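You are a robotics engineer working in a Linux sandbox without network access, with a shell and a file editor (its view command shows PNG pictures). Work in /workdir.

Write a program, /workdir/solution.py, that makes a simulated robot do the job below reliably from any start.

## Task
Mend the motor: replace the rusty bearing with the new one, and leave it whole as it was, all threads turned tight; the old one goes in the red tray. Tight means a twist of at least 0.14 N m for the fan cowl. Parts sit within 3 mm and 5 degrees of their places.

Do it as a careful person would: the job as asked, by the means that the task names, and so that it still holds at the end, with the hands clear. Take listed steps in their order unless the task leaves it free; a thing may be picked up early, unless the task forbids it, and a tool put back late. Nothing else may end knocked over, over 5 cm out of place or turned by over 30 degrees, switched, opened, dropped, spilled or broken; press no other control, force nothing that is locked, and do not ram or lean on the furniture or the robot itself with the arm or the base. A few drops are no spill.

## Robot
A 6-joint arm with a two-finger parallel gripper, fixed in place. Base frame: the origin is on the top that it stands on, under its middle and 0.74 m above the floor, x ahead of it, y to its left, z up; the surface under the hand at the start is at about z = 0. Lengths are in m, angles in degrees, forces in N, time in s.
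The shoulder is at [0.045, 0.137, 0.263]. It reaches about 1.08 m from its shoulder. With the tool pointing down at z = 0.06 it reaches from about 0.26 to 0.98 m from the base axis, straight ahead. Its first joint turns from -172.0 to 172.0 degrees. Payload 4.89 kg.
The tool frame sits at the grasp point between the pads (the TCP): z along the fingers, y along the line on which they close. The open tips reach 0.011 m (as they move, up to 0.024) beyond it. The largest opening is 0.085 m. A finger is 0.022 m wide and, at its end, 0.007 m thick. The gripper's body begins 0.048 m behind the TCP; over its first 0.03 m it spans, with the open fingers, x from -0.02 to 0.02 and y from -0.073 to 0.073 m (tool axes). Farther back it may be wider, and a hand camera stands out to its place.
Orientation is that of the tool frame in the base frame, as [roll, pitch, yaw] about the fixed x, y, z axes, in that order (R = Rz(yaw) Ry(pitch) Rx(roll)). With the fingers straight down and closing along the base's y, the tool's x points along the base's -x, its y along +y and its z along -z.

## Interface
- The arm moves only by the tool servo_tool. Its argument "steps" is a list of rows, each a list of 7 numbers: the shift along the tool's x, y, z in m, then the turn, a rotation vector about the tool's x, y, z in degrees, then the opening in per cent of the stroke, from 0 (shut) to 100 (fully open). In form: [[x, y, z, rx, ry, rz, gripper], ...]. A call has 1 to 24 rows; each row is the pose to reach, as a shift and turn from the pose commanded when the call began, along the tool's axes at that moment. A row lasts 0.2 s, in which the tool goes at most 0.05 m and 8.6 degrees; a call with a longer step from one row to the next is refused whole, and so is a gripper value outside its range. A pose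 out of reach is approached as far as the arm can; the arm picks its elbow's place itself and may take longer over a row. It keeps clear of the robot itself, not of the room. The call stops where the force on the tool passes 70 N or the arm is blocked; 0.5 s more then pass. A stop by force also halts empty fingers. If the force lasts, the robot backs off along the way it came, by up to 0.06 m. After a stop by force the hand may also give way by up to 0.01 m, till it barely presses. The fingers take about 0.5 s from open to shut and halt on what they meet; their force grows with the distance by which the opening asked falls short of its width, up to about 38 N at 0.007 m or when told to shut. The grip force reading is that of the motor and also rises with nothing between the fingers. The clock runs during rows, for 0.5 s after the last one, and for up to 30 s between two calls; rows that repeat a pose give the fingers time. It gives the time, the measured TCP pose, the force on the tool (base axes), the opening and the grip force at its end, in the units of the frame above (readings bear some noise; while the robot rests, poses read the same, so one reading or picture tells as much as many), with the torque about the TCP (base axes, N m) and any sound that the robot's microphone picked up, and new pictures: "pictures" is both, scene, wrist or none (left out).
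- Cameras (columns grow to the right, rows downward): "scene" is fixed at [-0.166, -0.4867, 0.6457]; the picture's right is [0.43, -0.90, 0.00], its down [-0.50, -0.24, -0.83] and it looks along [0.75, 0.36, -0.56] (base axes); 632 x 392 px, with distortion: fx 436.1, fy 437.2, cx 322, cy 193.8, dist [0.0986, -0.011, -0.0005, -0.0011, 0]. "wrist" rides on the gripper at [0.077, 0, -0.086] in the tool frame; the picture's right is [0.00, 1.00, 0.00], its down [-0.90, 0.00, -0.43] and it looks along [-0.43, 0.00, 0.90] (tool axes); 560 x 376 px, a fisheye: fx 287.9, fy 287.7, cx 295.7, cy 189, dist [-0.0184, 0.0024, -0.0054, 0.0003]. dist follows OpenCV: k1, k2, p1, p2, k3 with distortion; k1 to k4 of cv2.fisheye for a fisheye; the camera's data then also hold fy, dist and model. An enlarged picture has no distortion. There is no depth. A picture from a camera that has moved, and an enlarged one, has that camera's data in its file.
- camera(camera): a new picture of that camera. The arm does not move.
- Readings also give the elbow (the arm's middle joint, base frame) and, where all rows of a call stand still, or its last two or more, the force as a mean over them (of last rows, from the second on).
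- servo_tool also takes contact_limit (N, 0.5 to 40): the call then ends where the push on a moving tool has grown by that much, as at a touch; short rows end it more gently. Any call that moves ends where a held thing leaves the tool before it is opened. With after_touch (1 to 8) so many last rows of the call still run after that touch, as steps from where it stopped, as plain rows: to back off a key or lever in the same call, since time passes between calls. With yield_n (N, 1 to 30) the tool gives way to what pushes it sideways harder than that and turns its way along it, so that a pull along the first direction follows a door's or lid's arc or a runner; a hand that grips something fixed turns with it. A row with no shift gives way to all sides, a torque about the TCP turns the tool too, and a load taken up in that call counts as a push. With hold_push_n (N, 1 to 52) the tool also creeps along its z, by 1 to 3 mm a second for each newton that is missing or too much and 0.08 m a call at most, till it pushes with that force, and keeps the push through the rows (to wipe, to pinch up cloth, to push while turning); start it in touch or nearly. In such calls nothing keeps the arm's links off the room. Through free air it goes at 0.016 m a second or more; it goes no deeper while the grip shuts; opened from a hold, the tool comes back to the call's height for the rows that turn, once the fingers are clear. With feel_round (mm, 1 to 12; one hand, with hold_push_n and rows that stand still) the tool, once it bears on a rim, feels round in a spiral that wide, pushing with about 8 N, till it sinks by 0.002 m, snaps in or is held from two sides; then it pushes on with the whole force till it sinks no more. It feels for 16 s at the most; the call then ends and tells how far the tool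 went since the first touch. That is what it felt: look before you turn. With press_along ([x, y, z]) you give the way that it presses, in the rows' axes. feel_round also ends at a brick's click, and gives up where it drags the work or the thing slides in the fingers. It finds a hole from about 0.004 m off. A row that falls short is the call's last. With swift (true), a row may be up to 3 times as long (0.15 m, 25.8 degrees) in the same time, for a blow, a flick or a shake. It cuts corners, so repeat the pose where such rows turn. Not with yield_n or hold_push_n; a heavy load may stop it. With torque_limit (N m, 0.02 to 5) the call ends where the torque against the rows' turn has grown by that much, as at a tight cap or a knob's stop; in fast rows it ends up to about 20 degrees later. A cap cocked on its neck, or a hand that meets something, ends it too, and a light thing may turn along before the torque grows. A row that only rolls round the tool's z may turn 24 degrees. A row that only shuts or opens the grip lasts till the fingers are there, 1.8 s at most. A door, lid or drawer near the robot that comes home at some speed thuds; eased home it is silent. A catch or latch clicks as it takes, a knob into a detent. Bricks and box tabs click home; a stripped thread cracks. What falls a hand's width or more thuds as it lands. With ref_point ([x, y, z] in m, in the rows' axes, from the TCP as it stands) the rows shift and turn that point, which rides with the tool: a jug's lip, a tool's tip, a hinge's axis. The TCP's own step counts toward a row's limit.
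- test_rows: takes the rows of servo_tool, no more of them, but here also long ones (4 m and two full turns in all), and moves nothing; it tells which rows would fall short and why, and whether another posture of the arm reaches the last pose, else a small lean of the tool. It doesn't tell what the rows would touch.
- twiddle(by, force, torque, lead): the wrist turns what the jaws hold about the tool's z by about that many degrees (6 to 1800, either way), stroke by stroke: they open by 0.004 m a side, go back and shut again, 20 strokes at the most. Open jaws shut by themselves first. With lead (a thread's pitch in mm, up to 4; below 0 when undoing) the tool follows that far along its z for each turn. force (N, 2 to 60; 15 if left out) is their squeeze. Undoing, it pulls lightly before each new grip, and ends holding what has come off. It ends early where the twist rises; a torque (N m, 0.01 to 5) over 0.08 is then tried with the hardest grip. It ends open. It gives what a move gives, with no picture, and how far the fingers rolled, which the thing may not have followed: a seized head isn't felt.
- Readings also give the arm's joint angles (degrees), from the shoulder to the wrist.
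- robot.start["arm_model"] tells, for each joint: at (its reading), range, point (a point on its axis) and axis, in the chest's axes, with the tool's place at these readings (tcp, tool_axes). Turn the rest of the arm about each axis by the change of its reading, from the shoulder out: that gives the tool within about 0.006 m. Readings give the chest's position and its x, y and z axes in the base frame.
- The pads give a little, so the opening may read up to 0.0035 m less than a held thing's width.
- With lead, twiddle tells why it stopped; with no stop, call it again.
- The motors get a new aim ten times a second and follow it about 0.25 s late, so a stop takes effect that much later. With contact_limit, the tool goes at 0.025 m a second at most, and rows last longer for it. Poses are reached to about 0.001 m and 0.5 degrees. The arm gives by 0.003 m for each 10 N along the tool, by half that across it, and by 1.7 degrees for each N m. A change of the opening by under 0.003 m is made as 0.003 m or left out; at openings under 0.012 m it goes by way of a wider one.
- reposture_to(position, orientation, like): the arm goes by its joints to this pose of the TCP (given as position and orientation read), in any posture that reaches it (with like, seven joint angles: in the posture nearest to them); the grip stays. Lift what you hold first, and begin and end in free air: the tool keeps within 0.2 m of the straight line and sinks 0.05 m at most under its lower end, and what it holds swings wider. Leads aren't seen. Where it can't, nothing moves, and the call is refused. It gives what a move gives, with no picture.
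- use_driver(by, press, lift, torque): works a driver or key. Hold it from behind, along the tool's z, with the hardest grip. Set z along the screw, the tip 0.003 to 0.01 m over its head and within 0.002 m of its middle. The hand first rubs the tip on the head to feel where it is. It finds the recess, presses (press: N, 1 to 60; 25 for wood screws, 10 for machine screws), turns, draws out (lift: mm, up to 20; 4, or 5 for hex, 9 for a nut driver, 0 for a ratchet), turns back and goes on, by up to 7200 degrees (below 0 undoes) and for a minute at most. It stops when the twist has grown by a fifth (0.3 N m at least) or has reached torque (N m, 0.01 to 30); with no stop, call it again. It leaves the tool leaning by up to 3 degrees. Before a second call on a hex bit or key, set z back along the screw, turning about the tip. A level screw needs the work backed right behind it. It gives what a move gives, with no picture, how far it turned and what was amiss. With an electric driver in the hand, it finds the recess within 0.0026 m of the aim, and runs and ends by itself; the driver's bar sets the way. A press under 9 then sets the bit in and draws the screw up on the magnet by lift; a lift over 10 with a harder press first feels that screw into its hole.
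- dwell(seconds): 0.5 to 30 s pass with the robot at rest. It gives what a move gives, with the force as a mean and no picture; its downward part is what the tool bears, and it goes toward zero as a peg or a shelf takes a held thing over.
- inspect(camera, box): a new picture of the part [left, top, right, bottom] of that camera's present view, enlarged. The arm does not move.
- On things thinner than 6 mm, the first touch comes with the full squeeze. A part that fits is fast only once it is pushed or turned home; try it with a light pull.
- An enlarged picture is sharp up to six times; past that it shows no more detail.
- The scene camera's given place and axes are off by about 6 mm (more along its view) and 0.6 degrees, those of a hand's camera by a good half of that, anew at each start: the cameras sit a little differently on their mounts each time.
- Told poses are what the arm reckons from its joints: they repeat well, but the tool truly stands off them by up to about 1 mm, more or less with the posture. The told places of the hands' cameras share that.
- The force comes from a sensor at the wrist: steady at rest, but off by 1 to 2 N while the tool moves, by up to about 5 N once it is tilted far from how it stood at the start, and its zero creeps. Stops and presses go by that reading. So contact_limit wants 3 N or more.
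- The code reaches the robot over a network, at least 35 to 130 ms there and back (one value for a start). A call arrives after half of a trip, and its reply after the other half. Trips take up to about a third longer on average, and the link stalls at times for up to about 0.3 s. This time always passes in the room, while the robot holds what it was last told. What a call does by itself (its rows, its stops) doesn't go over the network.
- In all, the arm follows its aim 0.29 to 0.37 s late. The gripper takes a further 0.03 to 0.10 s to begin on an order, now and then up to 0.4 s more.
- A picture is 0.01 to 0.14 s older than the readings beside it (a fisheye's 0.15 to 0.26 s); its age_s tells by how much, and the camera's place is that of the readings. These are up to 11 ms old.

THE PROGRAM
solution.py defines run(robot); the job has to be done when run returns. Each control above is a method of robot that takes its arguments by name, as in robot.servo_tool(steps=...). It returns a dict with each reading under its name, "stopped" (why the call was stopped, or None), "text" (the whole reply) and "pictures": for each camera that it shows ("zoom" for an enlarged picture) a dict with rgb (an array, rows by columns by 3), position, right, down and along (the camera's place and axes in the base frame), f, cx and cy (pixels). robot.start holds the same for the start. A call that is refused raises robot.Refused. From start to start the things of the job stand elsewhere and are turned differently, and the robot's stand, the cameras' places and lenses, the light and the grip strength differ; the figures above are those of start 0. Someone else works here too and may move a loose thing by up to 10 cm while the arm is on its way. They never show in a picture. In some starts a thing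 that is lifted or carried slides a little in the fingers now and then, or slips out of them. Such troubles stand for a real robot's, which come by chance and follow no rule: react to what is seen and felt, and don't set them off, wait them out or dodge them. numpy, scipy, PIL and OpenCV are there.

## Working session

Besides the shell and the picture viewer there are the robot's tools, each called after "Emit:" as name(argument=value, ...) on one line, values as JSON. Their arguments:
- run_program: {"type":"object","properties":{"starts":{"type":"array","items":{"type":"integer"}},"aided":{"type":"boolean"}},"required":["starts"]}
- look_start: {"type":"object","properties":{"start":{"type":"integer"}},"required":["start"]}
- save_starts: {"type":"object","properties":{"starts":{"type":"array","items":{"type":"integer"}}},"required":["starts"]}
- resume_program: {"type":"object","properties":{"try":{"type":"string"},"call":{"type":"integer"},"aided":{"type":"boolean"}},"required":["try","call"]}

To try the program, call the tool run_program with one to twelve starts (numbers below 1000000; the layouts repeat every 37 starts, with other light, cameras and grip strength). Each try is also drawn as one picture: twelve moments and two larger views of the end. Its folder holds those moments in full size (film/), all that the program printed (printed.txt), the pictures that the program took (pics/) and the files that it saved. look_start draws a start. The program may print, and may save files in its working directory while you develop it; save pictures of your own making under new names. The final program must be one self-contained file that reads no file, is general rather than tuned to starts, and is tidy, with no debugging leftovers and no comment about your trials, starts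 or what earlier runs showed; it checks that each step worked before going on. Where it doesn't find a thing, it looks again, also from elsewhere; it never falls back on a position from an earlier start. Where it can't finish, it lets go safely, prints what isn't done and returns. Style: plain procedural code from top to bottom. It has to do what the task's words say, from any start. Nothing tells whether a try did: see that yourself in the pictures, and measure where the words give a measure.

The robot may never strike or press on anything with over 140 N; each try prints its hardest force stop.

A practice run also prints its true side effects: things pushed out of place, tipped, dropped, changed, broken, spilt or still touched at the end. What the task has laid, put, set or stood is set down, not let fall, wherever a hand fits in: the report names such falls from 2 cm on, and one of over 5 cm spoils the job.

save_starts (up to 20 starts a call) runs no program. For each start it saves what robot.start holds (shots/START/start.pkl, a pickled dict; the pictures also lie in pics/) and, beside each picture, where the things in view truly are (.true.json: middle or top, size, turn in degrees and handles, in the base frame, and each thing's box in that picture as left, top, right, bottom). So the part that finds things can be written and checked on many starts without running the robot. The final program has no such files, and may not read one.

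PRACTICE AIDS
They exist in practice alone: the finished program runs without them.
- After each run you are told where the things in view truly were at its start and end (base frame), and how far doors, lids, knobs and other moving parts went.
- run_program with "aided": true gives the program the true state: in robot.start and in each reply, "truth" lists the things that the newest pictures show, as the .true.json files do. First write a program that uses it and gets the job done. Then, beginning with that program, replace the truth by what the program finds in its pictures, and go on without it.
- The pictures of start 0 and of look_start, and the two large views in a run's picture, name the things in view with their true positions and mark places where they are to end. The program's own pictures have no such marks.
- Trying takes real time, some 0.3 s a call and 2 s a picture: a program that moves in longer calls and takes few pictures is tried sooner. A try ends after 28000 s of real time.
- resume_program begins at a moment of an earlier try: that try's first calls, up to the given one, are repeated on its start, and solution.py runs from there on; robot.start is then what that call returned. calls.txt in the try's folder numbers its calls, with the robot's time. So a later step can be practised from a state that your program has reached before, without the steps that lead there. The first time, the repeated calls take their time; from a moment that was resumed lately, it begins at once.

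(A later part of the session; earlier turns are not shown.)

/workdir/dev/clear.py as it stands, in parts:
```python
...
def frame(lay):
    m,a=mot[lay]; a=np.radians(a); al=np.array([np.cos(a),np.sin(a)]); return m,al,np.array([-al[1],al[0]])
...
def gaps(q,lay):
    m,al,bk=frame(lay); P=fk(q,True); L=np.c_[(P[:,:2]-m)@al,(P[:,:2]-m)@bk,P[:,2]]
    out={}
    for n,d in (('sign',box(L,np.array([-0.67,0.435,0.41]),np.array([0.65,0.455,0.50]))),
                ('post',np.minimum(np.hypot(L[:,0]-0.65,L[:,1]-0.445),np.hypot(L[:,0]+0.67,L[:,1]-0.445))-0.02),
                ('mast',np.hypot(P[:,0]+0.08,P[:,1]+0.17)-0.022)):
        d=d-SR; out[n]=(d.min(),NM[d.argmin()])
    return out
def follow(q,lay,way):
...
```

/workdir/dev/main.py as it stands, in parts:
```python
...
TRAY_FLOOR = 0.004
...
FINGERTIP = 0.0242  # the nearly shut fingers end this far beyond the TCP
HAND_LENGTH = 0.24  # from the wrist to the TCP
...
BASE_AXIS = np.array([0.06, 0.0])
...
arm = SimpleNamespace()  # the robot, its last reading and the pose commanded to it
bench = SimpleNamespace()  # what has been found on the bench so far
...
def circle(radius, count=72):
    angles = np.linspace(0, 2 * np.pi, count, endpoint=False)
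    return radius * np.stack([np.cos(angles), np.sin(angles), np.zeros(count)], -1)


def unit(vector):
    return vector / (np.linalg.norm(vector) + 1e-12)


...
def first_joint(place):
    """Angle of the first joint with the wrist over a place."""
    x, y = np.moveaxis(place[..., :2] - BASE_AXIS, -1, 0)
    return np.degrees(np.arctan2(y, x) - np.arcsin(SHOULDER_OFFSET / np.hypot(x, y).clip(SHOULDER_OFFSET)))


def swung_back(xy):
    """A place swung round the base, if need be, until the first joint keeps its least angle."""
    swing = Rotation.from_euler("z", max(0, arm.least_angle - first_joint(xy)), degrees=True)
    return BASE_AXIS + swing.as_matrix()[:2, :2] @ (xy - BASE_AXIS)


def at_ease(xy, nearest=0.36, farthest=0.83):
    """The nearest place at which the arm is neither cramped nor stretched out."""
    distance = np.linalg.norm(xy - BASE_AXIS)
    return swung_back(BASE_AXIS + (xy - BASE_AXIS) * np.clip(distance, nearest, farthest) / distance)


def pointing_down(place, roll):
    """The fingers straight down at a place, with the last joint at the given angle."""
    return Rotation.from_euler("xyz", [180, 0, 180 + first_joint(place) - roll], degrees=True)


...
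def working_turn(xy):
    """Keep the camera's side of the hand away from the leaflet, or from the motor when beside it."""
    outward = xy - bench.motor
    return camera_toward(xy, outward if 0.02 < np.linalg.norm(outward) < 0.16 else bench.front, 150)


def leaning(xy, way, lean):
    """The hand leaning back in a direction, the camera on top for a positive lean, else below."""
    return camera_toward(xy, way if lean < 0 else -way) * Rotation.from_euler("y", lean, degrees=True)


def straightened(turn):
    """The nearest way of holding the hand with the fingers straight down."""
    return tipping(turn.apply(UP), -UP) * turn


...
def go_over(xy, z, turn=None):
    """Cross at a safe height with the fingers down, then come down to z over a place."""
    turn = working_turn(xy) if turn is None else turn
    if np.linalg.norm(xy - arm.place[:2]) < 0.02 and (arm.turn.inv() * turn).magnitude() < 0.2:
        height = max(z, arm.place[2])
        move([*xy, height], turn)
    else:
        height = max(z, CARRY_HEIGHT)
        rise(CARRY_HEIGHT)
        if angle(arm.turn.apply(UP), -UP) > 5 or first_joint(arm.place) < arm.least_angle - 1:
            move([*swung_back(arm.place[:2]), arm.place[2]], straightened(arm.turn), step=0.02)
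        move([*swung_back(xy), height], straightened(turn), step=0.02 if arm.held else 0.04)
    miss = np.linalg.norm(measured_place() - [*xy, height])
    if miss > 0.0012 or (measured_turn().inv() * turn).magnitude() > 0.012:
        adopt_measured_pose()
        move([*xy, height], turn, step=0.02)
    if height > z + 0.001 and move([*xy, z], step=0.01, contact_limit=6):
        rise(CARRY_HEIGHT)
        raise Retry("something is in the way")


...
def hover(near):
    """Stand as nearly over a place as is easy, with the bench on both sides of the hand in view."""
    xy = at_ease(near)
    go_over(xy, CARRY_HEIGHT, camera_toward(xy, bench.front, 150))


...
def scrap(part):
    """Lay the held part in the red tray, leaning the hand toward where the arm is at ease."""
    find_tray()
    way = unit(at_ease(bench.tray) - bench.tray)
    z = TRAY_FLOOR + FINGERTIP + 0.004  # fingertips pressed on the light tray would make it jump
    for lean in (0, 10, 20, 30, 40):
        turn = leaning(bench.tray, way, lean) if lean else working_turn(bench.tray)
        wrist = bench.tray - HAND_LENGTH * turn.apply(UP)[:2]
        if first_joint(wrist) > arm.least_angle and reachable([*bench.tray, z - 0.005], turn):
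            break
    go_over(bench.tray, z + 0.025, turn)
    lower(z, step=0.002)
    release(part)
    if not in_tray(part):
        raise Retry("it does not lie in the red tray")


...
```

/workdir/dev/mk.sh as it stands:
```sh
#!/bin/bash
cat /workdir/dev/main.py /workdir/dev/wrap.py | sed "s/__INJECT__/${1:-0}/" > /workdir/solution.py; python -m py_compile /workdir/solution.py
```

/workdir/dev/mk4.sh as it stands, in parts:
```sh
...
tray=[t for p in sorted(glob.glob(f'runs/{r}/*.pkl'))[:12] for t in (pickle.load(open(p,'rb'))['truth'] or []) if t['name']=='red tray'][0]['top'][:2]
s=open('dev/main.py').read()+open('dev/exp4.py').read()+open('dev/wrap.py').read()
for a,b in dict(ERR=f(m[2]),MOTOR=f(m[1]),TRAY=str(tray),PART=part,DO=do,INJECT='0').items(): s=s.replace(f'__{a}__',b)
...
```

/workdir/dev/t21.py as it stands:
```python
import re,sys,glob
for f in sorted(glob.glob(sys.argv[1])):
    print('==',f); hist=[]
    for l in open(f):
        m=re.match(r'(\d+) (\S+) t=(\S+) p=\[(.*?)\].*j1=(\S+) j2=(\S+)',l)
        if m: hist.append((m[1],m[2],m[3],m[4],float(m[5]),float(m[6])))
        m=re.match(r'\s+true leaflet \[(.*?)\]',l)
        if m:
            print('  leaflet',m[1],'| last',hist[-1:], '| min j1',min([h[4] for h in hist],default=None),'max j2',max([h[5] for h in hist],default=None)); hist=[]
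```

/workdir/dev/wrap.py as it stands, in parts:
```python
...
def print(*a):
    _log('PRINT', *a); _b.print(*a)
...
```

```bash
cd /workdir; for k in 114 156; do grep -n "scrap\|find_tray\|hover" runs/064_start$k/log.txt | tail -9 | cut -c1-380; echo; done; python dev/t21.py 'runs/064_start*/log.txt' | cut -c1-200; grep -A12 "scrap>reachable" runs/064_start59/log.txt | cut -c1-260 | head -24
```

```text
141:95 free_spot>hover>go_over t=257.0 p=[0.5001, -0.4194, 0.2096] o=[-180.0, -0.1, -85.9] F=[0.4, -0.3, -0.5] Mz=0.0 w=0.0497 j6=-150.4 j1=-56.3 j2=22.0 
181:122 viewpoints>hover>go_over t=310.2 p=[0.3563, -0.2044, 0.2092] o=[179.9, 0.1, -86.1] F=[0.9, -0.4, -0.6] Mz=0.0 w=0.0296 j6=-150.3 j1=-56.4 j2=-11.4 
183:123 scrap>find_tray>wrist_picture camera
184:124 scrap>reachable test_rows every row is in reach
185:125 scrap>go_over t=314.3 p=[0.3093, -0.1472, 0.2115] o=[179.6, -0.1, -163.0] F=[0.7, 0.2, -0.2] Mz=0.0 w=0.0296 j6=-75.2 j1=-58.1 j2=-25.5 the upper arm leant on something, up to 76 N | hardest press of base, trunk or arm so far: 76 N | stops so far: 1 | stopped in row 13: the arm was blocked (upper arm on something outside); the commanded pose is now the measured one
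187:126 free_spot>hover>go_over t=315.6 p=[0.3134, -0.1399, 0.2111] o=[-179.9, -0.1, -162.9] F=[0.8, -0.5, -0.2] Mz=0.0 w=0.0296 j6=-73.4 j1=-56.4 j2=-25.8 hardest press of base, trunk or arm so far: 76 N | stops so far: 1
189:127 free_spot>hover>go_over t=320.1 p=[0.5002, -0.4195, 0.2097] o=[179.9, -0.2, -86.3] F=[0.3, -0.4, -0.6] Mz=-0.01 w=0.0296 j6=-149.9 j1=-56.3 j2=21.9 hardest press of base, trunk or arm so far: 76 N | stops so far: 1
192:129 free_spot>hover>go_over t=322.4 p=[0.5951, -0.4293, 0.2101] o=[-179.9, 0.1, -83.6] F=[0.3, -0.2, -0.4] Mz=-0.01 w=0.0296 j6=-146.4 j1=-50.0 j2=31.4 hardest press of base, trunk or arm so far: 76 N | stops so far: 1
209:PRINT Stopped: the arm has run into something. Not done: scrap the rusty bearing, refit the new bearing, refit the end shield, refit the fan, refit the fan cowl

91:63 free_spot>hover>go_over t=183.0 p=[0.5017, -0.4211, 0.2095] o=[180.0, -0.1, -86.2] F=[-0.4, 0.8, 0.1] Mz=0.0 w=0.0456 j6=-150.1 j1=-56.3 j2=22.2 
126:87 free_spot>hover>go_over t=230.5 p=[0.501, -0.4212, 0.2099] o=[179.8, -0.2, -86.3] F=[-0.2, 0.4, -0.6] Mz=-0.01 w=0.0496 j6=-150.0 j1=-56.3 j2=22.2 
166:114 viewpoints>hover>go_over t=281.9 p=[0.3571, -0.2042, 0.2096] o=[-179.8, 0.1, -86.2] F=[-0.1, -0.3, 0.3] Mz=-0.02 w=0.0296 j6=-150.3 j1=-56.5 j2=-11.6 
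168:115 scrap>find_tray>wrist_picture camera
169:116 scrap>reachable test_rows every row is in reach
170:117 scrap>go_over t=285.7 p=[0.3106, -0.1474, 0.2117] o=[179.7, 0.0, -161.5] F=[-1.1, 0.1, 0.2] Mz=-0.02 w=0.0296 j6=-76.5 j1=-58.0 j2=-25.4 the upper arm leant on something, up to 68 N | hardest press of base, trunk or arm so far: 67 N | stops so far: 1 | stopped in row 13: the arm was blocked (upper arm on something outside); the commanded pose is now the measured one
172:118 free_spot>hover>go_over t=287.0 p=[0.314, -0.1409, 0.2118] o=[179.8, 0.0, -161.5] F=[-0.3, -0.8, -0.1] Mz=-0.01 w=0.0296 j6=-75.1 j1=-56.6 j2=-25.5 hardest press of base, trunk or arm so far: 67 N | stops so far: 1
174:119 free_spot>hover>go_over t=291.5 p=[0.501, -0.4216, 0.2103] o=[179.8, -0.1, -86.3] F=[-0.8, 0.2, 0.0] Mz=-0.01 w=0.0296 j6=-150.0 j1=-56.3 j2=22.2 hardest press of base, trunk or arm so far: 67 N | stops so far: 1
191:PRINT Stopped: the arm has run into something. Not done: scrap the rusty bearing, refit the new bearing, refit the end shield, refit the fan, refit the fan cowl

== runs/064_start114/log.txt
  leaflet 0.409, 0.007, 0.133 | last [] | min j1 None max j2 None
  leaflet 0.417, -0.009, 0.133 | last [('3', 'find_motor>approach>feel_way', '18.4', '0.4444, -0.2299, 0.3597', -48.3, -7.6)] | min j1 -48.3 max j2 9.6
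  leaflet 0.417, -0.011, 0.133 | last [('31', 'search_bench>look_around>go_over', '74.1', '0.5632, -0.345, 0.0728', -47.2, 34.5)] | min j1 -48.4 max j2 34.5
  leaflet 0.418, -0.019, 0.133 | last [('47', 'free_spot>hover>go_over', '160.6', '0.5006, -0.4193, 0.21', -56.4, 21.9)] | min j1 -56.4 max j2 34.5
  leaflet 0.418, -0.026, 0.133 | last [('57', 'take>look_on_motor>go_over', '183.3', '0.4502, -0.215, 0.2095', -46.3, 1.6)] | min j1 -56.4 max j2 44.0
== runs/064_start151/log.txt
  leaflet 0.409, 0.007, 0.133 | last [] | min j1 None max j2 None
  leaflet 0.416, -0.005, 0.133 | last [('3', 'find_motor>approach>feel_way', '17.4', '0.46, -0.2147, 0.3596', -45.4, -6.7)] | min j1 -45.4 max j2 9.7
  leaflet 0.417, -0.008, 0.133 | last [('24', 'search_bench>look_around>go_over', '61.2', '0.5649, -0.3441, 0.2103', -46.9, 22.4)] | min j1 -46.9 max j2 22.4
  leaflet 0.417, -0.01, 0.133 | last [('25', 'search_bench>look_around>go_over', '67.7', '0.5649, -0.344, 0.0732', -46.9, 34.6)] | min j1 -46.9 max j2 34.6
  leaflet 0.418, -0.019, 0.133 | last [('41', 'free_spot>hover>go_over', '155.8', '0.5005, -0.4206, 0.2101', -56.4, 22.1)] | min j1 -56.4 max j2 34.6
  leaflet 0.419, -0.027, 0.133 | last [('76', 'take>look_on_motor>go_over', '227.5', '0.4499, -0.2144, 0.2093', -46.3, 1.7)] | min j1 -56.3 max j2 49.5
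== runs/064_start156/log.txt
  leaflet 0.465, 0.039, 0.133 | last [] | min j1 None max j2 None
== runs/064_start190/log.txt
  leaflet 0.443, 0.038, 0.133 | last [('18', 'find_motor>approach>feel_way', '71.0', '0.4695, -0.2093, 0.3585', -44.1, -6.0)] | min j1 -44.1 max j2 21.1
  leaflet 0.459, 0.035, 0.133 | last [('67', 'take>look_on_motor>go_over', '229.0', '0.5002, -0.2144, 0.2098', -41.8, 7.5)] | min j1 -51.8 max j2 48.2
  leaflet 0.462, 0.036, 0.133 | last [('118', 'take>look_on_motor>go_over', '340.6', '0.5001, -0.2152, 0.2098', -42.1, 7.4)] | min j1 -52.0 max j2 62.1
== runs/064_start28/log.txt
  leaflet 0.418, 0.083, 0.133 | last [] | min j1 None max j2 None
== runs/064_start59/log.txt
  leaflet 0.413, 0.059, 0.133 | last [] | min j1 None max j2 None
  leaflet 0.431, 0.051, 0.133 | last [('3', 'find_motor>approach>feel_way', '8.8', '0.4852, -0.1492, 0.3603', -36.7, -7.2)] | min j1 -36.7 max j2 4.6
  leaflet 0.433, 0.051, 0.133 | last [('38', 'take>unscrew', '136.0', '0.4999, -0.1642, 0.1365', -37.2, 13.0)] | min j1 -37.5 max j2 44.3
  leaflet 0.45, 0.046, 0.133 | last [('41', 'free_spot>hover>go_over', '143.9', '0.5623, -0.3433, 0.2098', -47.1, 22.0)] | min j1 -47.1 max j2 22.0
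  leaflet 0.453, 0.047, 0.133 | last [('68', 'park>set_down>go_over', '199.3', '0.5785, -0.3595, 0.0542', -47.0, 38.4)] | min j1 -47.1 max j2 45.2
  leaflet 0.456, 0.048, 0.133 | last [('99', 'take>look_on_motor>go_over', '270.4', '0.5737, -0.2635, 0.2098', -40.5, 18.3)] | min j1 -47.1 max j2 51.3
118 scrap>reachable test_rows every row is in reach
119 scrap>go_over t=304.3 p=[0.3189, -0.0824, 0.2097] o=[-179.9, -0.3, -165.2] F=[-0.2, 0.5, 0.4] Mz=0.02 w=0.0296 j6=-61.7 j1=-46.9 j2=-29.7 
      true rusty bearing [0.319, -0.083, 0.193] tilt 0
120 scrap>go_over t=306.8 p=[0.2573, -0.1875, 0.2095] o=[179.8, -39.6, -165.0] F=[-0.1, 1.2, 0.4] Mz=0.1 w=0.0296 j6=-51.9 j1=-44.0 j2=-5.5 
      true rusty bearing [0.247, -0.191, 0.197] tilt 40
121 scrap>go_over t=314.0 p=[0.2576, -0.1871, 0.0564] o=[179.8, -39.6, -165.0] F=[-0.6, 0.8, 0.2] Mz=0.09 w=0.0296 j6=-51.9 j1=-44.0 j2=21.1 
      true rusty bearing [0.247, -0.19, 0.044] tilt 40
122 scrap>lower t=317.7 p=[0.258, -0.1872, 0.0317] o=[179.8, -39.6, -165.0] F=[-0.1, 0.8, 0.3] Mz=0.08 w=0.0296 j6=-51.8 j1=-43.9 j2=26.5 
      true rusty bearing [0.247, -0.19, 0.019] tilt 40
123 scrap>release>open_to t=319.3 p=[0.258, -0.1872, 0.0317] o=[179.8, -39.6, -165.0] F=[-0.1, 0.8, 0.6] Mz=0.06 w=0.0456 j6=-51.8 j1=-43.9 j2=26.5 
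      true rusty bearing [0.245, -0.191, 0.009] tilt 0
124 scrap>release>rise t=320.8 p=[0.2579, -0.1868, 0.068] o=[179.8, -39.6, -165.0] F=[-0.3, 0.7, 0.3] Mz=0.04 w=0.0456 j6=-51.8 j1=-43.9 j2=18.6 
125 hover>go_over>rise t=323.5 p=[0.257, -0.1872, 0.2096] o=[179.8, -39.6, -165.0] F=[-0.5, 0.7, 0.1] Mz=0.05 w=0.0456 j6=-51.9 j1=-44.0 j2=-5.6 
```

View /workdir/runs/064_start156/film.png

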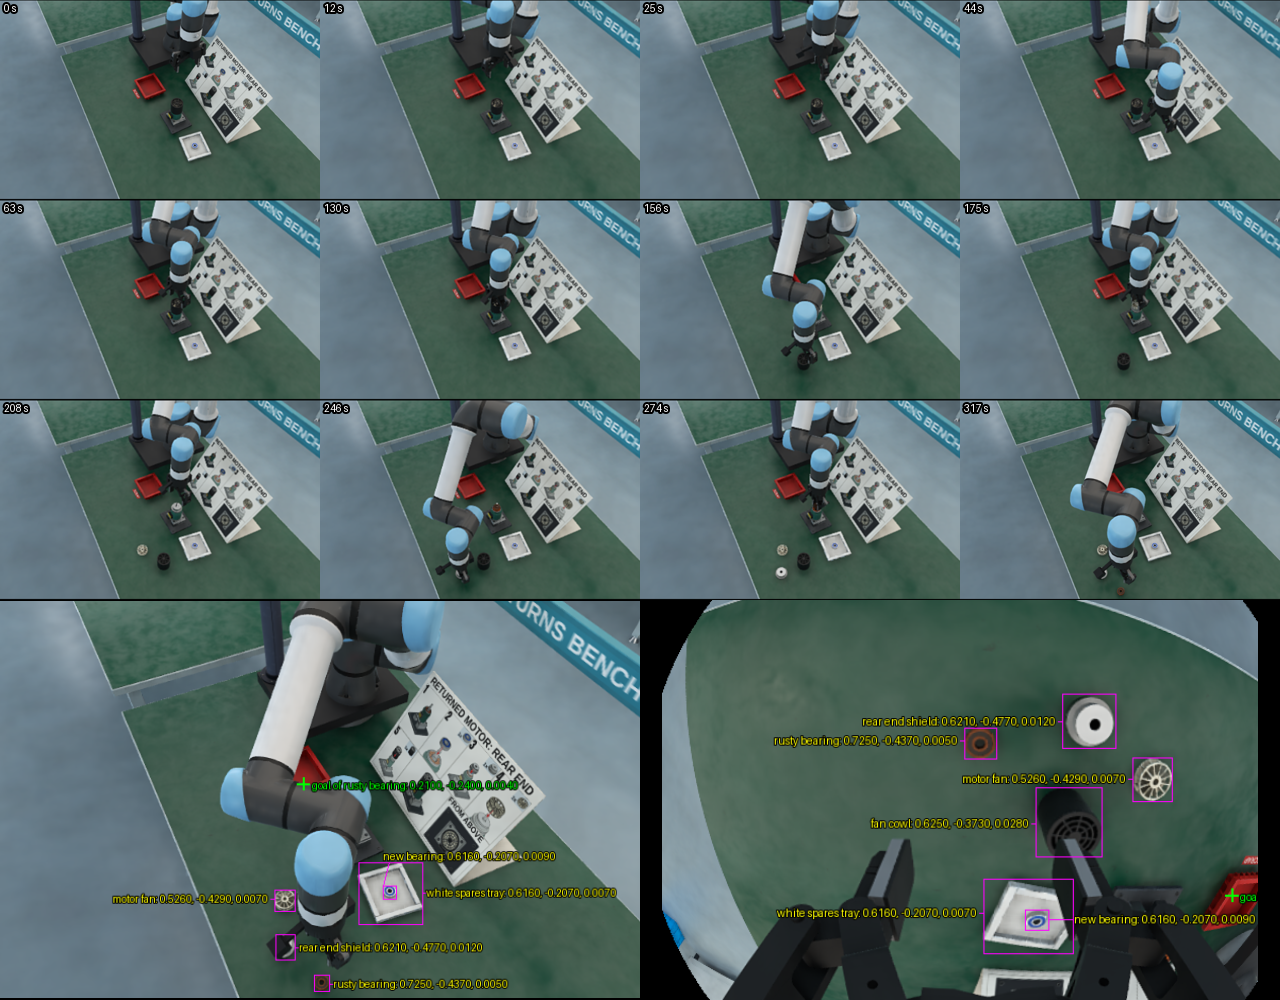

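```bash
cd /workdir; python - <<'EOF'
s=open('dev/main.py').read()
def rep(a,b):
    global s
    assert s.count(a)==1,(s.count(a),a); s=s.replace(a,b)
a=s.index('def swung_back(xy):'); b=s.index('def pointing_down(')
s=s[:a]+'''def at_ease(xy, nearest=0.36, farthest=0.83):
    """The nearest place at which the arm is neither cramped, stretched out nor swung too far."""
    offset = unit(xy - BASE_AXIS) * np.clip(np.linalg.norm(xy - BASE_AXIS), nearest, farthest)
    swing = Rotation.from_euler("z", max(0, arm.least_angle - first_joint(BASE_AXIS + offset)), degrees=True)
    return BASE_AXIS + swing.as_matrix()[:2, :2] @ offset


'''+s[b:]
rep('move([*swung_back(arm.place[:2]), arm.place[2]], straightened(arm.turn), step=0.02)','move([*at_ease(arm.place[:2]), arm.place[2]], straightened(arm.turn), step=0.02)')
rep('move([*swung_back(xy), height]','move([*at_ease(xy), height]')
a=s.index('    way = unit(at_ease(bench.tray) - bench.tray)'); b=s.index('    go_over(bench.tray, z + 0.025, turn)')
s=s[:a]+'''    way = at_ease(bench.tray) - bench.tray
    lean = np.degrees(np.arcsin(min(0.65, np.linalg.norm(way) / HAND_LENGTH)))
    turn = leaning(bench.tray, way, lean) if lean > 2 else working_turn(bench.tray)
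    z = TRAY_FLOOR + FINGERTIP + 0.004  # fingertips pressed on the light tray would make it jump
'''+s[b:]
open('dev/main.py','w').write(s)
EOF
cd dev; cat > t31.py <<'EOF'
import numpy as np, clear as C, main as M, glob, json
from scipy.spatial.transform import Rotation as R
q=C.ik(np.array([-58,-25,140,90,90,-75.]),np.array([0.3093,-0.1472,0.2115]),R.from_euler('xyz',[180,0,-163],degrees=True)); print('blocked pose',q.round(),C.gaps(q,3))
done=set()
for lay in sorted(C.mot):
    m,al,bk=C.frame(lay)
    if (tuple(m.round(2))) in done: continue
    done.add(tuple(m.round(2)))
    for limited in (0,1):
        if limited and (C.mot[lay][1]!=0): continue
        res=[]
        for shift in [(0,0)]+[tuple(p[:2]) for p in M.circle(0.1,8)]:
            tray=m-0.24*al-0.025*bk+shift
            if np.linalg.norm(tray-M.BASE_AXIS)<0.22 or np.dot(shift,bk)>0.08: continue
            M.bench.motor=m; M.bench.along=M.unit(0.24*al+0.025*bk); M.bench.front=np.array([M.bench.along[1],-M.bench.along[0]]); M.bench.tray=tray
            M.arm.least_angle=max(M.MAST_ANGLE,M.first_joint(m)-10) if limited else M.MAST_ANGLE; M.arm.held=None
            M.arm.place=np.array([*m,0.21]); M.arm.turn=M.working_turn(m); j1=M.first_joint(m)
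            q=C.ik(np.array([j1,10,110,100,90,j1+180-M.arm.turn.as_euler('xyz',degrees=True)[2]]),M.arm.place,M.arm.turn)
            way=[]
            def move(place=None,turn=None,**k):
                place=M.arm.place if place is None else np.array(place,float); turn=M.arm.turn if turn is None else turn
                way.append((place,turn)); M.arm.place,M.arm.turn=place,turn; return False
            M.move=move; M.measured_place=lambda:M.arm.place; M.measured_turn=lambda:M.arm.turn
            M.find_tray=lambda:M.hover(tray); M.in_tray=lambda p:M.hover(tray) or True; M.bench.seen={}
            M.scrap(M.OLD); M.go_over(m,0.21)
            first,worst,qs=C.follow(q,lay,way)
            if worst is None: res.append('REACH'); continue
            dm=min((np.hypot(np.maximum(np.hypot(*(P[:,:2]-m).T)-0.03,0),np.maximum(P[:,2]-0.144,0))-C.SR).min() for P in (C.fk(x,True) for x in qs))
            res.append(f"s{worst['sign'][0]:.3f} m{worst['mast'][0]:.2f} mo{dm:.3f} j{qs[:,0].min():.0f}")
        print(lay,m.round(2),limited,' | '.join(res))
EOF
python t31.py
```

```text
blocked pose [-58. -26. 145. 119.  90. -75.] {'sign': (np.float64(-0.00390785391512815), np.str_('upper')), 'post': (np.float64(0.12255889786282989), np.str_('elbowF')), 'mast': (np.float64(0.15183203107783394), np.str_('w1'))}
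0 [ 0.55 -0.16] 0 s0.101 m0.13 mo0.054 j-59 | s0.111 m0.14 mo0.054 j-48 | s0.082 m0.15 mo0.054 j-42 | s0.120 m0.11 mo0.054 j-74 | s0.120 m0.10 mo0.054 j-77 | s0.120 m0.12 mo0.054 j-70 | s0.120 m0.14 mo0.054 j-58
0 [ 0.55 -0.16] 1 s0.085 m0.15 mo0.054 j-44 | s0.105 m0.15 mo0.047 j-44 | s0.082 m0.15 mo0.054 j-42 | s0.082 m0.14 mo0.054 j-49 | s0.085 m0.14 mo0.054 j-51 | s0.098 m0.15 mo0.054 j-46 | s0.111 m0.15 mo0.054 j-44
1 [ 0.55 -0.22] 0 s0.065 m0.12 mo0.054 j-66 | s0.082 m0.14 mo0.054 j-53 | s0.044 m0.14 mo0.054 j-50 | s0.062 m0.13 mo0.054 j-65 | s0.082 m0.10 mo0.054 j-80 | s0.082 m0.09 mo0.054 j-82 | s0.082 m0.11 mo0.054 j-72 | s0.082 m0.13 mo0.054 j-62
1 [ 0.55 -0.22] 1 s0.041 m0.14 mo0.054 j-48 | s0.074 m0.14 mo0.051 j-48 | s0.043 m0.14 mo0.054 j-50 | s0.040 m0.14 mo0.054 j-48 | s0.040 m0.14 mo0.054 j-54 | s0.041 m0.14 mo0.054 j-57 | s0.073 m0.14 mo0.054 j-51 | s0.081 m0.14 mo0.054 j-48
2 [ 0.55 -0.12] 0 s0.139 m0.14 mo0.054 j-51 | s0.143 m0.15 mo0.054 j-43 | s0.125 m0.15 mo0.054 j-34 | s0.160 m0.11 mo0.054 j-71 | s0.160 m0.12 mo0.054 j-66 | s0.160 m0.14 mo0.054 j-54
2 [ 0.55 -0.12] 1 s0.129 m0.15 mo0.054 j-39 | s0.139 m0.15 mo0.044 j-39 | s0.125 m0.15 mo0.054 j-34 | s0.129 m0.15 mo0.054 j-45 | s0.130 m0.15 mo0.054 j-40 | s0.142 m0.15 mo0.054 j-39
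3 [ 0.45 -0.22] 0 s0.078 m0.10 mo0.054 j-80 | s0.065 m0.12 mo0.050 j-66 | s0.052 m0.13 mo0.054 j-59 | s0.078 m0.04 mo0.054 j-100 | s0.078 m0.05 mo0.054 j-98 | s0.078 m0.07 mo0.054 j-87 | s0.078 m0.11 mo0.054 j-75
3 [ 0.45 -0.22] 1 s0.051 m0.14 mo0.054 j-56 | s0.052 m0.14 mo0.046 j-56 | s0.048 m0.14 mo0.054 j-56 | s0.043 m0.11 mo0.054 j-73 | s0.051 m0.11 mo0.054 j-72 | s0.059 m0.13 mo0.054 j-63 | s0.065 m0.14 mo0.048 j-56
4 [ 0.27 -0.6 ] 0 s0.214 m0.09 mo0.054 j-84 | s0.237 m0.09 mo0.054 j-83 | s0.237 m0.09 mo0.054 j-83 | s0.222 m0.09 mo0.054 j-83 | s0.190 m0.09 mo0.054 j-88 | s0.181 m0.09 mo0.054 j-90 | s0.204 m0.09 mo0.041 j-86 | s0.230 m0.09 mo0.029 j-83
5 [ 0.5  -0.22] 0 s0.074 m0.11 mo0.054 j-72 | s0.072 m0.13 mo0.054 j-59 | s0.044 m0.14 mo0.054 j-54 | s0.080 m0.07 mo0.054 j-89 | s0.080 m0.07 mo0.054 j-89 | s0.080 m0.10 mo0.054 j-79 | s0.080 m0.12 mo0.054 j-68
5 [ 0.5  -0.22] 1 s0.046 m0.14 mo0.054 j-52 | s0.060 m0.14 mo0.051 j-52 | s0.042 m0.14 mo0.054 j-52 | s0.041 m0.13 mo0.054 j-63 | s0.046 m0.13 mo0.054 j-64 | s0.065 m0.14 mo0.054 j-57 | s0.074 m0.14 mo0.054 j-52
6 [ 0.34 -0.44] 0 s0.143 m0.07 mo0.054 j-93 | s0.132 m0.10 mo0.054 j-77 | s0.158 m0.03 mo0.054 j-103 | s0.160 m0.03 mo0.054 j-103 | s0.167 m0.05 mo0.054 j-96 | s0.154 m0.08 mo0.054 j-85
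7 [ 0.16 -0.6 ] 0 s0.253 m0.06 mo0.054 j-93 | s0.253 m0.06 mo0.054 j-93 | s0.253 m0.06 mo0.054 j-93 | s0.253 m0.06 mo0.054 j-93 | s0.213 m0.06 mo0.054 j-96 | s0.205 m0.06 mo0.054 j-96 | s0.253 m0.06 mo0.054 j-93 | s0.253 m0.06 mo0.054 j-93
9 [ 0.6  -0.16] 0 s0.095 m0.14 mo0.054 j-55 | s0.121 m0.15 mo0.054 j-43 | s0.094 m0.15 mo0.054 j-38 | s0.088 m0.14 mo0.054 j-49 | s0.111 m0.13 mo0.054 j-65 | s0.122 m0.12 mo0.054 j-71 | s0.122 m0.13 mo0.054 j-63 | s0.122 m0.14 mo0.054 j-52
9 [ 0.6  -0.16] 1 s0.083 m0.15 mo0.054 j-41 | s0.117 m0.15 mo0.049 j-41 | s0.094 m0.15 mo0.054 j-38 | s0.081 m0.15 mo0.054 j-41 | s0.082 m0.15 mo0.054 j-41 | s0.083 m0.15 mo0.054 j-45 | s0.109 m0.15 mo0.054 j-41 | s0.120 m0.15 mo0.054 j-41
11 [ 0.55 -0.28] 0 s0.341 m0.17 mo0.054 j-44 | s0.344 m0.17 mo0.054 j-44 | s0.358 m0.17 mo0.054 j-44 | s0.358 m0.17 mo0.054 j-44 | s0.358 m0.17 mo0.054 j-44 | s0.353 m0.17 mo0.054 j-44 | s0.292 m0.17 mo0.054 j-44 | s0.290 m0.17 mo0.054 j-44
14 [ 0.27 -0.44] 0 s0.107 m0.03 mo0.054 j-103 | s0.088 m0.08 mo0.054 j-88 | s0.111 m0.03 mo0.054 j-103 | s0.111 m0.03 mo0.054 j-103 | s0.124 m0.03 mo0.054 j-103 | s0.105 m0.05 mo0.054 j-96
19 [ 0.6  -0.06] 0 s0.177 m0.15 mo0.054 j-39 | s0.195 m0.15 mo0.054 j-32 | s0.177 m0.14 mo0.054 j-24 | s0.172 m0.14 mo0.054 j-27 | s0.196 m0.14 mo0.054 j-57 | s0.194 m0.14 mo0.054 j-55 | s0.204 m0.15 mo0.054 j-43
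19 [ 0.6  -0.06] 1 s0.175 m0.14 mo0.054 j-31 | s0.194 m0.15 mo0.054 j-32 | s0.177 m0.14 mo0.054 j-24 | s0.172 m0.14 mo0.054 j-27 | s0.175 m0.14 mo0.054 j-32 | s0.176 m0.14 mo0.054 j-31 | s0.192 m0.14 mo0.054 j-31
21 [ 0.6  -0.24] 0 s0.328 m0.19 mo0.054 j-37 | s0.334 m0.19 mo0.054 j-37 | s0.337 m0.19 mo0.054 j-37 | s0.337 m0.19 mo0.054 j-37 | s0.337 m0.19 mo0.054 j-37 | s0.336 m0.19 mo0.054 j-37 | s0.277 m0.19 mo0.054 j-37 | s0.283 m0.19 mo0.054 j-37
22 [ 0.5  -0.16] 0 s0.111 m0.13 mo0.054 j-65 | s0.095 m0.14 mo0.054 j-55 | s0.084 m0.15 mo0.054 j-46 | s0.117 m0.08 mo0.054 j-85 | s0.117 m0.10 mo0.054 j-78 | s0.117 m0.13 mo0.054 j-65
22 [ 0.5  -0.16] 1 s0.088 m0.15 mo0.054 j-47 | s0.089 m0.15 mo0.051 j-47 | s0.084 m0.15 mo0.054 j-46 | s0.087 m0.13 mo0.054 j-59 | s0.089 m0.14 mo0.054 j-52 | s0.098 m0.15 mo0.054 j-47
26 [ 0.22 -0.55] 0 s0.244 m0.07 mo0.054 j-88 | s0.244 m0.08 mo0.054 j-88 | s0.244 m0.08 mo0.054 j-88 | s0.244 m0.08 mo0.054 j-88 | s0.206 m0.07 mo0.054 j-92 | s0.200 m0.07 mo0.054 j-92 | s0.241 m0.07 mo0.054 j-88 | s0.244 m0.08 mo0.054 j-88
27 [ 0.26 -0.6 ] 0 s0.215 m0.09 mo0.054 j-84 | s0.237 m0.09 mo0.054 j-83 | s0.237 m0.09 mo0.054 j-83 | s0.223 m0.09 mo0.054 j-83 | s0.190 m0.09 mo0.054 j-88 | s0.182 m0.09 mo0.054 j-90 | s0.204 m0.09 mo0.041 j-86 | s0.231 m0.09 mo0.031 j-83
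```

```bash
cd /workdir; sed -i 's/    way = at_ease(bench.tray) - bench.tray$/    way = at_ease(bench.tray, farthest=0.88) - bench.tray/' dev/main.py; grep -n -A16 "^def scrap" dev/main.py; dev/mk.sh; python -m pyflakes dev/main.py; df -h /workdir | tail -1
```

```text
883:def scrap(part):
884-    """Lay the held part in the red tray, leaning the hand toward where the arm is at ease."""
885-    find_tray()
886-    way = at_ease(bench.tray, farthest=0.88) - bench.tray
887-    lean = np.degrees(np.arcsin(min(0.65, np.linalg.norm(way) / HAND_LENGTH)))
888-    turn = leaning(bench.tray, way, lean) if lean > 2 else working_turn(bench.tray)
889-    z = TRAY_FLOOR + FINGERTIP + 0.004  # fingertips pressed on the light tray would make it jump
890-    go_over(bench.tray, z + 0.025, turn)
891-    lower(z, step=0.002)
892-    release(part)
893-    if not in_tray(part):
894-        raise Retry("it does not lie in the red tray")
895-
896-
897-def in_tray(part):
898-    """Whether the part is seen lying on the floor of the red tray."""
899-    find_tray()
/dev/vda        252G   15G   68G  18% /
python3.13: No module named pyflakes
```

Emit:
run_program(starts=[114,156,151,59,190,60,124,162,62,152,149,122], aided=true)

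```text
start 114: the program ran to its end; ended at 686 s after 287 calls; force stops 0; side effects: none; picture: runs/065_start114/film.png
truly, at the start (base frame, m): new bearing middle [0.564, -0.345, 0.009], turned -28.0 degrees; motor fan middle [0.45, -0.215, 0.129], turned 0.0 degrees; fan cowl middle [0.45, -0.215, 0.116], turned 0.0 degrees; red tray top [0.21, -0.24, 0.004], turned 0.0 degrees; leaflet middle [0.409, 0.007, 0.133], turned 4.0 degrees
truly, at the end (base frame, m): motor fan middle [0.45, -0.215, 0.129], turned 0.0 degrees; fan cowl middle [0.45, -0.215, 0.116], turned -1.0 degrees; rusty bearing middle [0.196, -0.243, 0.009], turned -82.0 degrees; red tray top [0.21, -0.24, 0.004], turned 0.0 degrees; leaflet middle [0.419, -0.027, 0.133], turned 13.0 degrees; white spares tray middle [0.564, -0.345, 0.007], turned -28.0 degrees; red tray middle [0.21, -0.24, 0.015], turned 0.0 degrees
The motor is mended and the rusty bearing lies in the red tray.

start 156: the program ran to its end; ended at 632 s after 280 calls; force stops 0; side effects: none; picture: runs/065_start156/film.png
truly, at the start (base frame, m): new bearing middle [0.616, -0.207, 0.009], turned -9.0 degrees; motor fan middle [0.45, -0.215, 0.129], turned 0.0 degrees; fan cowl middle [0.45, -0.215, 0.116], turned 0.0 degrees; red tray top [0.21, -0.24, 0.004], turned 0.0 degrees; leaflet middle [0.465, 0.039, 0.133], turned -3.0 degrees; white spares tray middle [0.616, -0.207, 0.007], turned -9.0 degrees; red tray middle [0.21, -0.24, 0.015], turned 0.0 degrees
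truly, at the end (base frame, m): motor fan middle [0.45, -0.215, 0.129], turned -1.0 degrees; fan cowl middle [0.45, -0.215, 0.116], turned 3.0 degrees; rusty bearing middle [0.192, -0.243, 0.009], turned -78.0 degrees; red tray top [0.21, -0.24, 0.004], turned 0.0 degrees; leaflet middle [0.465, 0.039, 0.133], turned -3.0 degrees; white spares tray middle [0.616, -0.207, 0.007], turned -9.0 degrees; red tray middle [0.21, -0.24, 0.015], turned 0.0 degrees
The motor is mended and the rusty bearing lies in the red tray.

start 151: the program ran to its end; ended at 665 s after 285 calls; force stops 0; side effects: none; picture: runs/065_start151/film.png
truly, at the start (base frame, m): new bearing middle [0.564, -0.345, 0.009], turned -28.0 degrees; motor fan middle [0.45, -0.215, 0.129], turned 0.0 degrees; fan cowl middle [0.45, -0.215, 0.116], turned 0.0 degrees; red tray top [0.21, -0.24, 0.004], turned 0.0 degrees; leaflet middle [0.409, 0.007, 0.133], turned 4.0 degrees
truly, at the end (base frame, m): motor fan middle [0.45, -0.215, 0.129], turned 0.0 degrees; fan cowl middle [0.45, -0.215, 0.116], turned 2.0 degrees; rusty bearing middle [0.198, -0.242, 0.009], turned -76.0 degrees; red tray top [0.21, -0.24, 0.004], turned 0.0 degrees; leaflet middle [0.418, -0.028, 0.133], turned 13.0 degrees; white spares tray middle [0.564, -0.345, 0.007], turned -28.0 degrees; red tray middle [0.21, -0.24, 0.015], turned 0.0 degrees
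The motor is mended and the rusty bearing lies in the red tray.

start 59: the program ran to its end; ended at 634 s after 275 calls; force stops 0; side effects: none; picture: runs/065_start59/film.png
truly, at the start (base frame, m): new bearing middle [0.748, -0.168, 0.009], turned -36.0 degrees; motor fan middle [0.5, -0.165, 0.129], turned 0.0 degrees; fan cowl middle [0.5, -0.165, 0.116], turned 0.0 degrees; red tray top [0.26, -0.19, 0.004], turned 0.0 degrees; leaflet middle [0.413, 0.059, 0.133], turned -2.0 degrees; white spares tray middle [0.748, -0.168, 0.007], turned -36.0 degrees
truly, at the end (base frame, m): motor fan middle [0.5, -0.165, 0.129], turned 0.0 degrees; fan cowl middle [0.5, -0.165, 0.116], turned -2.0 degrees; rusty bearing middle [0.248, -0.191, 0.009], turned -83.0 degrees; red tray top [0.26, -0.19, 0.004], turned 0.0 degrees; leaflet middle [0.456, 0.048, 0.133], turned -2.0 degrees; red tray middle [0.26, -0.19, 0.015], turned 0.0 degrees; white spares tray middle [0.748, -0.168, 0.007], turned -36.0 degrees
The motor is mended and the rusty bearing lies in the red tray.

start 190: the program ran to its end; ended at 758 s after 304 calls; force stops 0; side effects: none; picture: runs/065_start190/film.png
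truly, at the start (base frame, m): new bearing middle [0.725, -0.275, 0.009], turned 36.0 degrees; motor fan middle [0.5, -0.215, 0.129], turned 0.0 degrees; fan cowl middle [0.5, -0.215, 0.116], turned 0.0 degrees; red tray top [0.26, -0.24, 0.004], turned 0.0 degrees
truly, at the end (base frame, m): motor fan middle [0.5, -0.215, 0.129], turned 0.0 degrees; fan cowl middle [0.5, -0.215, 0.116], turned 2.0 degrees; rusty bearing middle [0.247, -0.247, 0.009], turned -62.0 degrees; red tray top [0.26, -0.24, 0.004], turned 0.0 degrees; leaflet middle [0.461, 0.036, 0.133], turned -4.0 degrees; red tray middle [0.26, -0.24, 0.015], turned 0.0 degrees; white spares tray middle [0.725, -0.275, 0.007], turned 36.0 degrees
The motor is mended and the rusty bearing lies in the red tray.

start 60: the program ran to its end; ended at 682 s after 297 calls; force stops 0; side effects: none; picture: runs/065_start60/film.png
truly, at the start (base frame, m): new bearing middle [0.617, -0.118, 0.009], turned 30.0 degrees; motor fan middle [0.45, -0.215, 0.129], turned 0.0 degrees; fan cowl middle [0.45, -0.215, 0.116], turned 0.0 degrees; red tray top [0.21, -0.24, 0.004], turned 0.0 degrees; white spares tray middle [0.617, -0.118, 0.007], turned 30.0 degrees
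truly, at the end (base frame, m): motor fan middle [0.45, -0.215, 0.129], turned 61.0 degrees; fan cowl middle [0.45, -0.215, 0.116], turned 3.0 degrees; rusty bearing middle [0.202, -0.236, 0.009], turned -157.0 degrees; red tray top [0.21, -0.24, 0.004], turned 0.0 degrees; white spares tray middle [0.618, -0.118, 0.007], turned 30.0 degrees; red tray middle [0.21, -0.24, 0.015], turned 0.0 degrees; leaflet middle [0.563, 0.081, 0.133], turned -1.0 degrees
end shield: it slipped out of the fingers
The motor is mended and the rusty bearing lies in the red tray.

start 124: the program ran to its end; ended at 702 s after 309 calls; force stops 0; side effects: none; picture: runs/065_start124/film.png
truly, at the start (base frame, m): new bearing middle [0.692, -0.305, 0.009], turned 17.0 degrees; motor fan middle [0.5, -0.215, 0.129], turned 0.0 degrees; fan cowl middle [0.5, -0.215, 0.116], turned 0.0 degrees; red tray top [0.26, -0.24, 0.004], turned 0.0 degrees; white spares tray middle [0.692, -0.305, 0.007], turned 17.0 degrees; leaflet middle [0.553, 0.084, 0.133], turned -13.0 degrees
truly, at the end (base frame, m): motor fan middle [0.5, -0.215, 0.129], turned -1.0 degrees; fan cowl middle [0.5, -0.215, 0.116], turned 3.0 degrees; rusty bearing middle [0.254, -0.236, 0.009], turned -147.0 degrees; red tray top [0.26, -0.24, 0.004], turned 0.0 degrees; white spares tray middle [0.692, -0.305, 0.007], turned 17.0 degrees; leaflet middle [0.553, 0.084, 0.133], turned -13.0 degrees; red tray middle [0.26, -0.24, 0.015], turned 0.0 degrees
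fan cowl: it does not go onto the shaft
The motor is mended and the rusty bearing lies in the red tray.

start 162: the program ran to its end; ended at 685 s after 282 calls; force stops 0; side effects: none; picture: runs/065_start162/film.png
truly, at the start (base frame, m): new bearing middle [0.33, -0.68, 0.009], turned -31.0 degrees; motor fan middle [0.272, -0.435, 0.129], turned -45.0 degrees; fan cowl middle [0.272, -0.435, 0.116], turned -45.0 degrees; red tray top [0.085, -0.283, 0.004], turned -45.0 degrees; leaflet middle [0.487, -0.347, 0.133], turned -52.0 degrees
truly, at the end (base frame, m): motor fan middle [0.272, -0.435, 0.129], turned -45.0 degrees; fan cowl middle [0.272, -0.435, 0.116], turned -43.0 degrees; rusty bearing middle [0.077, -0.276, 0.009], turned -155.0 degrees; red tray top [0.085, -0.283, 0.004], turned -45.0 degrees; leaflet middle [0.487, -0.347, 0.133], turned -52.0 degrees; red tray middle [0.085, -0.283, 0.015], turned -45.0 degrees; white spares tray middle [0.33, -0.68, 0.007], turned -31.0 degrees
The motor is mended and the rusty bearing lies in the red tray.

start 62: the program ran to its end; ended at 720 s after 296 calls; force stops 0; side effects: none; picture: runs/065_start62/film.png
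truly, at the start (base frame, m): new bearing middle [0.228, -0.604, 0.009], turned -59.0 degrees; motor fan middle [0.272, -0.435, 0.129], turned -45.0 degrees; fan cowl middle [0.272, -0.435, 0.116], turned -45.0 degrees; red tray top [0.085, -0.283, 0.004], turned -45.0 degrees; white spares tray middle [0.228, -0.604, 0.007], turned -59.0 degrees; red tray middle [0.085, -0.283, 0.015], turned -45.0 degrees
truly, at the end (base frame, m): motor fan middle [0.272, -0.435, 0.129], turned -45.0 degrees; fan cowl middle [0.272, -0.435, 0.116], turned -45.0 degrees; rusty bearing middle [0.082, -0.274, 0.009], turned -165.0 degrees; red tray top [0.085, -0.283, 0.004], turned -45.0 degrees; leaflet middle [0.489, -0.375, 0.133], turned -57.0 degrees; white spares tray middle [0.228, -0.604, 0.007], turned -59.0 degrees; red tray middle [0.085, -0.283, 0.015], turned -45.0 degrees
The motor is mended and the rusty bearing lies in the red tray.

start 152: the program ran to its end; ended at 635 s after 288 calls; force stops 0; side effects: none; picture: runs/065_start152/film.png
truly, at the start (base frame, m): new bearing middle [0.329, -0.385, 0.008], turned 111.0 degrees; motor fan middle [0.266, -0.601, 0.129], turned 90.0 degrees; fan cowl middle [0.266, -0.601, 0.116], turned 90.0 degrees; red tray top [0.291, -0.841, 0.004], turned 90.0 degrees; leaflet middle [-0.044, -0.599, 0.133], turned 87.0 degrees
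truly, at the end (base frame, m): motor fan middle [0.266, -0.601, 0.129], turned 90.0 degrees; fan cowl middle [0.266, -0.601, 0.116], turned -88.0 degrees; rusty bearing middle [0.295, -0.836, 0.008], turned 90.0 degrees; red tray top [0.291, -0.841, 0.004], turned 90.0 degrees; white spares tray middle [0.329, -0.385, 0.007], turned 111.0 degrees; leaflet middle [-0.044, -0.599, 0.133], turned 87.0 degrees; red tray middle [0.291, -0.841, 0.015], turned 90.0 degrees
The motor is mended and the rusty bearing lies in the red tray.

start 149: the program ran to its end; ended at 687 s after 297 calls; force stops 0; side effects: none; picture: runs/065_start149/film.png
truly, at the start (base frame, m): new bearing middle [0.737, -0.341, 0.009], turned -7.0 degrees; motor fan middle [0.55, -0.215, 0.129], turned 0.0 degrees; fan cowl middle [0.55, -0.215, 0.116], turned 0.0 degrees; red tray top [0.31, -0.24, 0.004], turned 0.0 degrees; red tray middle [0.31, -0.24, 0.015], turned 0.0 degrees; leaflet middle [0.54, -0.027, 0.133], turned -5.0 degrees
truly, at the end (base frame, m): motor fan middle [0.55, -0.215, 0.129], turned 3.0 degrees; fan cowl middle [0.55, -0.215, 0.116], turned 1.0 degrees; rusty bearing middle [0.308, -0.239, 0.009], turned -140.0 degrees; red tray top [0.31, -0.24, 0.004], turned 0.0 degrees; leaflet middle [0.54, -0.027, 0.133], turned -5.0 degrees; white spares tray middle [0.737, -0.341, 0.007], turned -7.0 degrees; red tray middle [0.31, -0.24, 0.015], turned 0.0 degrees
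fan: it slipped out of the fingers
The motor is mended and the rusty bearing lies in the red tray.

start 122: the program ran to its end; ended at 626 s after 274 calls; force stops 0; side effects: none; picture: runs/065_start122/film.png
truly, at the start (base frame, m): new bearing middle [0.396, -0.328, 0.009], turned -166.0 degrees; motor fan middle [0.55, -0.285, 0.129], turned -180.0 degrees; fan cowl middle [0.55, -0.285, 0.116], turned -180.0 degrees; red tray top [0.79, -0.26, 0.004], turned -180.0 degrees
truly, at the end (base frame, m): motor fan middle [0.55, -0.285, 0.129], turned 180.0 degrees; fan cowl middle [0.55, -0.285, 0.116], turned 2.0 degrees; rusty bearing middle [0.79, -0.265, 0.009], turned 179.0 degrees; red tray top [0.79, -0.26, 0.004], turned -180.0 degrees; leaflet middle [0.577, -0.519, 0.133], turned 179.0 degrees; white spares tray middle [0.396, -0.328, 0.007], turned -166.0 degrees; red tray middle [0.79, -0.26, 0.015], turned -180.0 degrees
The motor is mended and the rusty bearing lies in the red tray.
```

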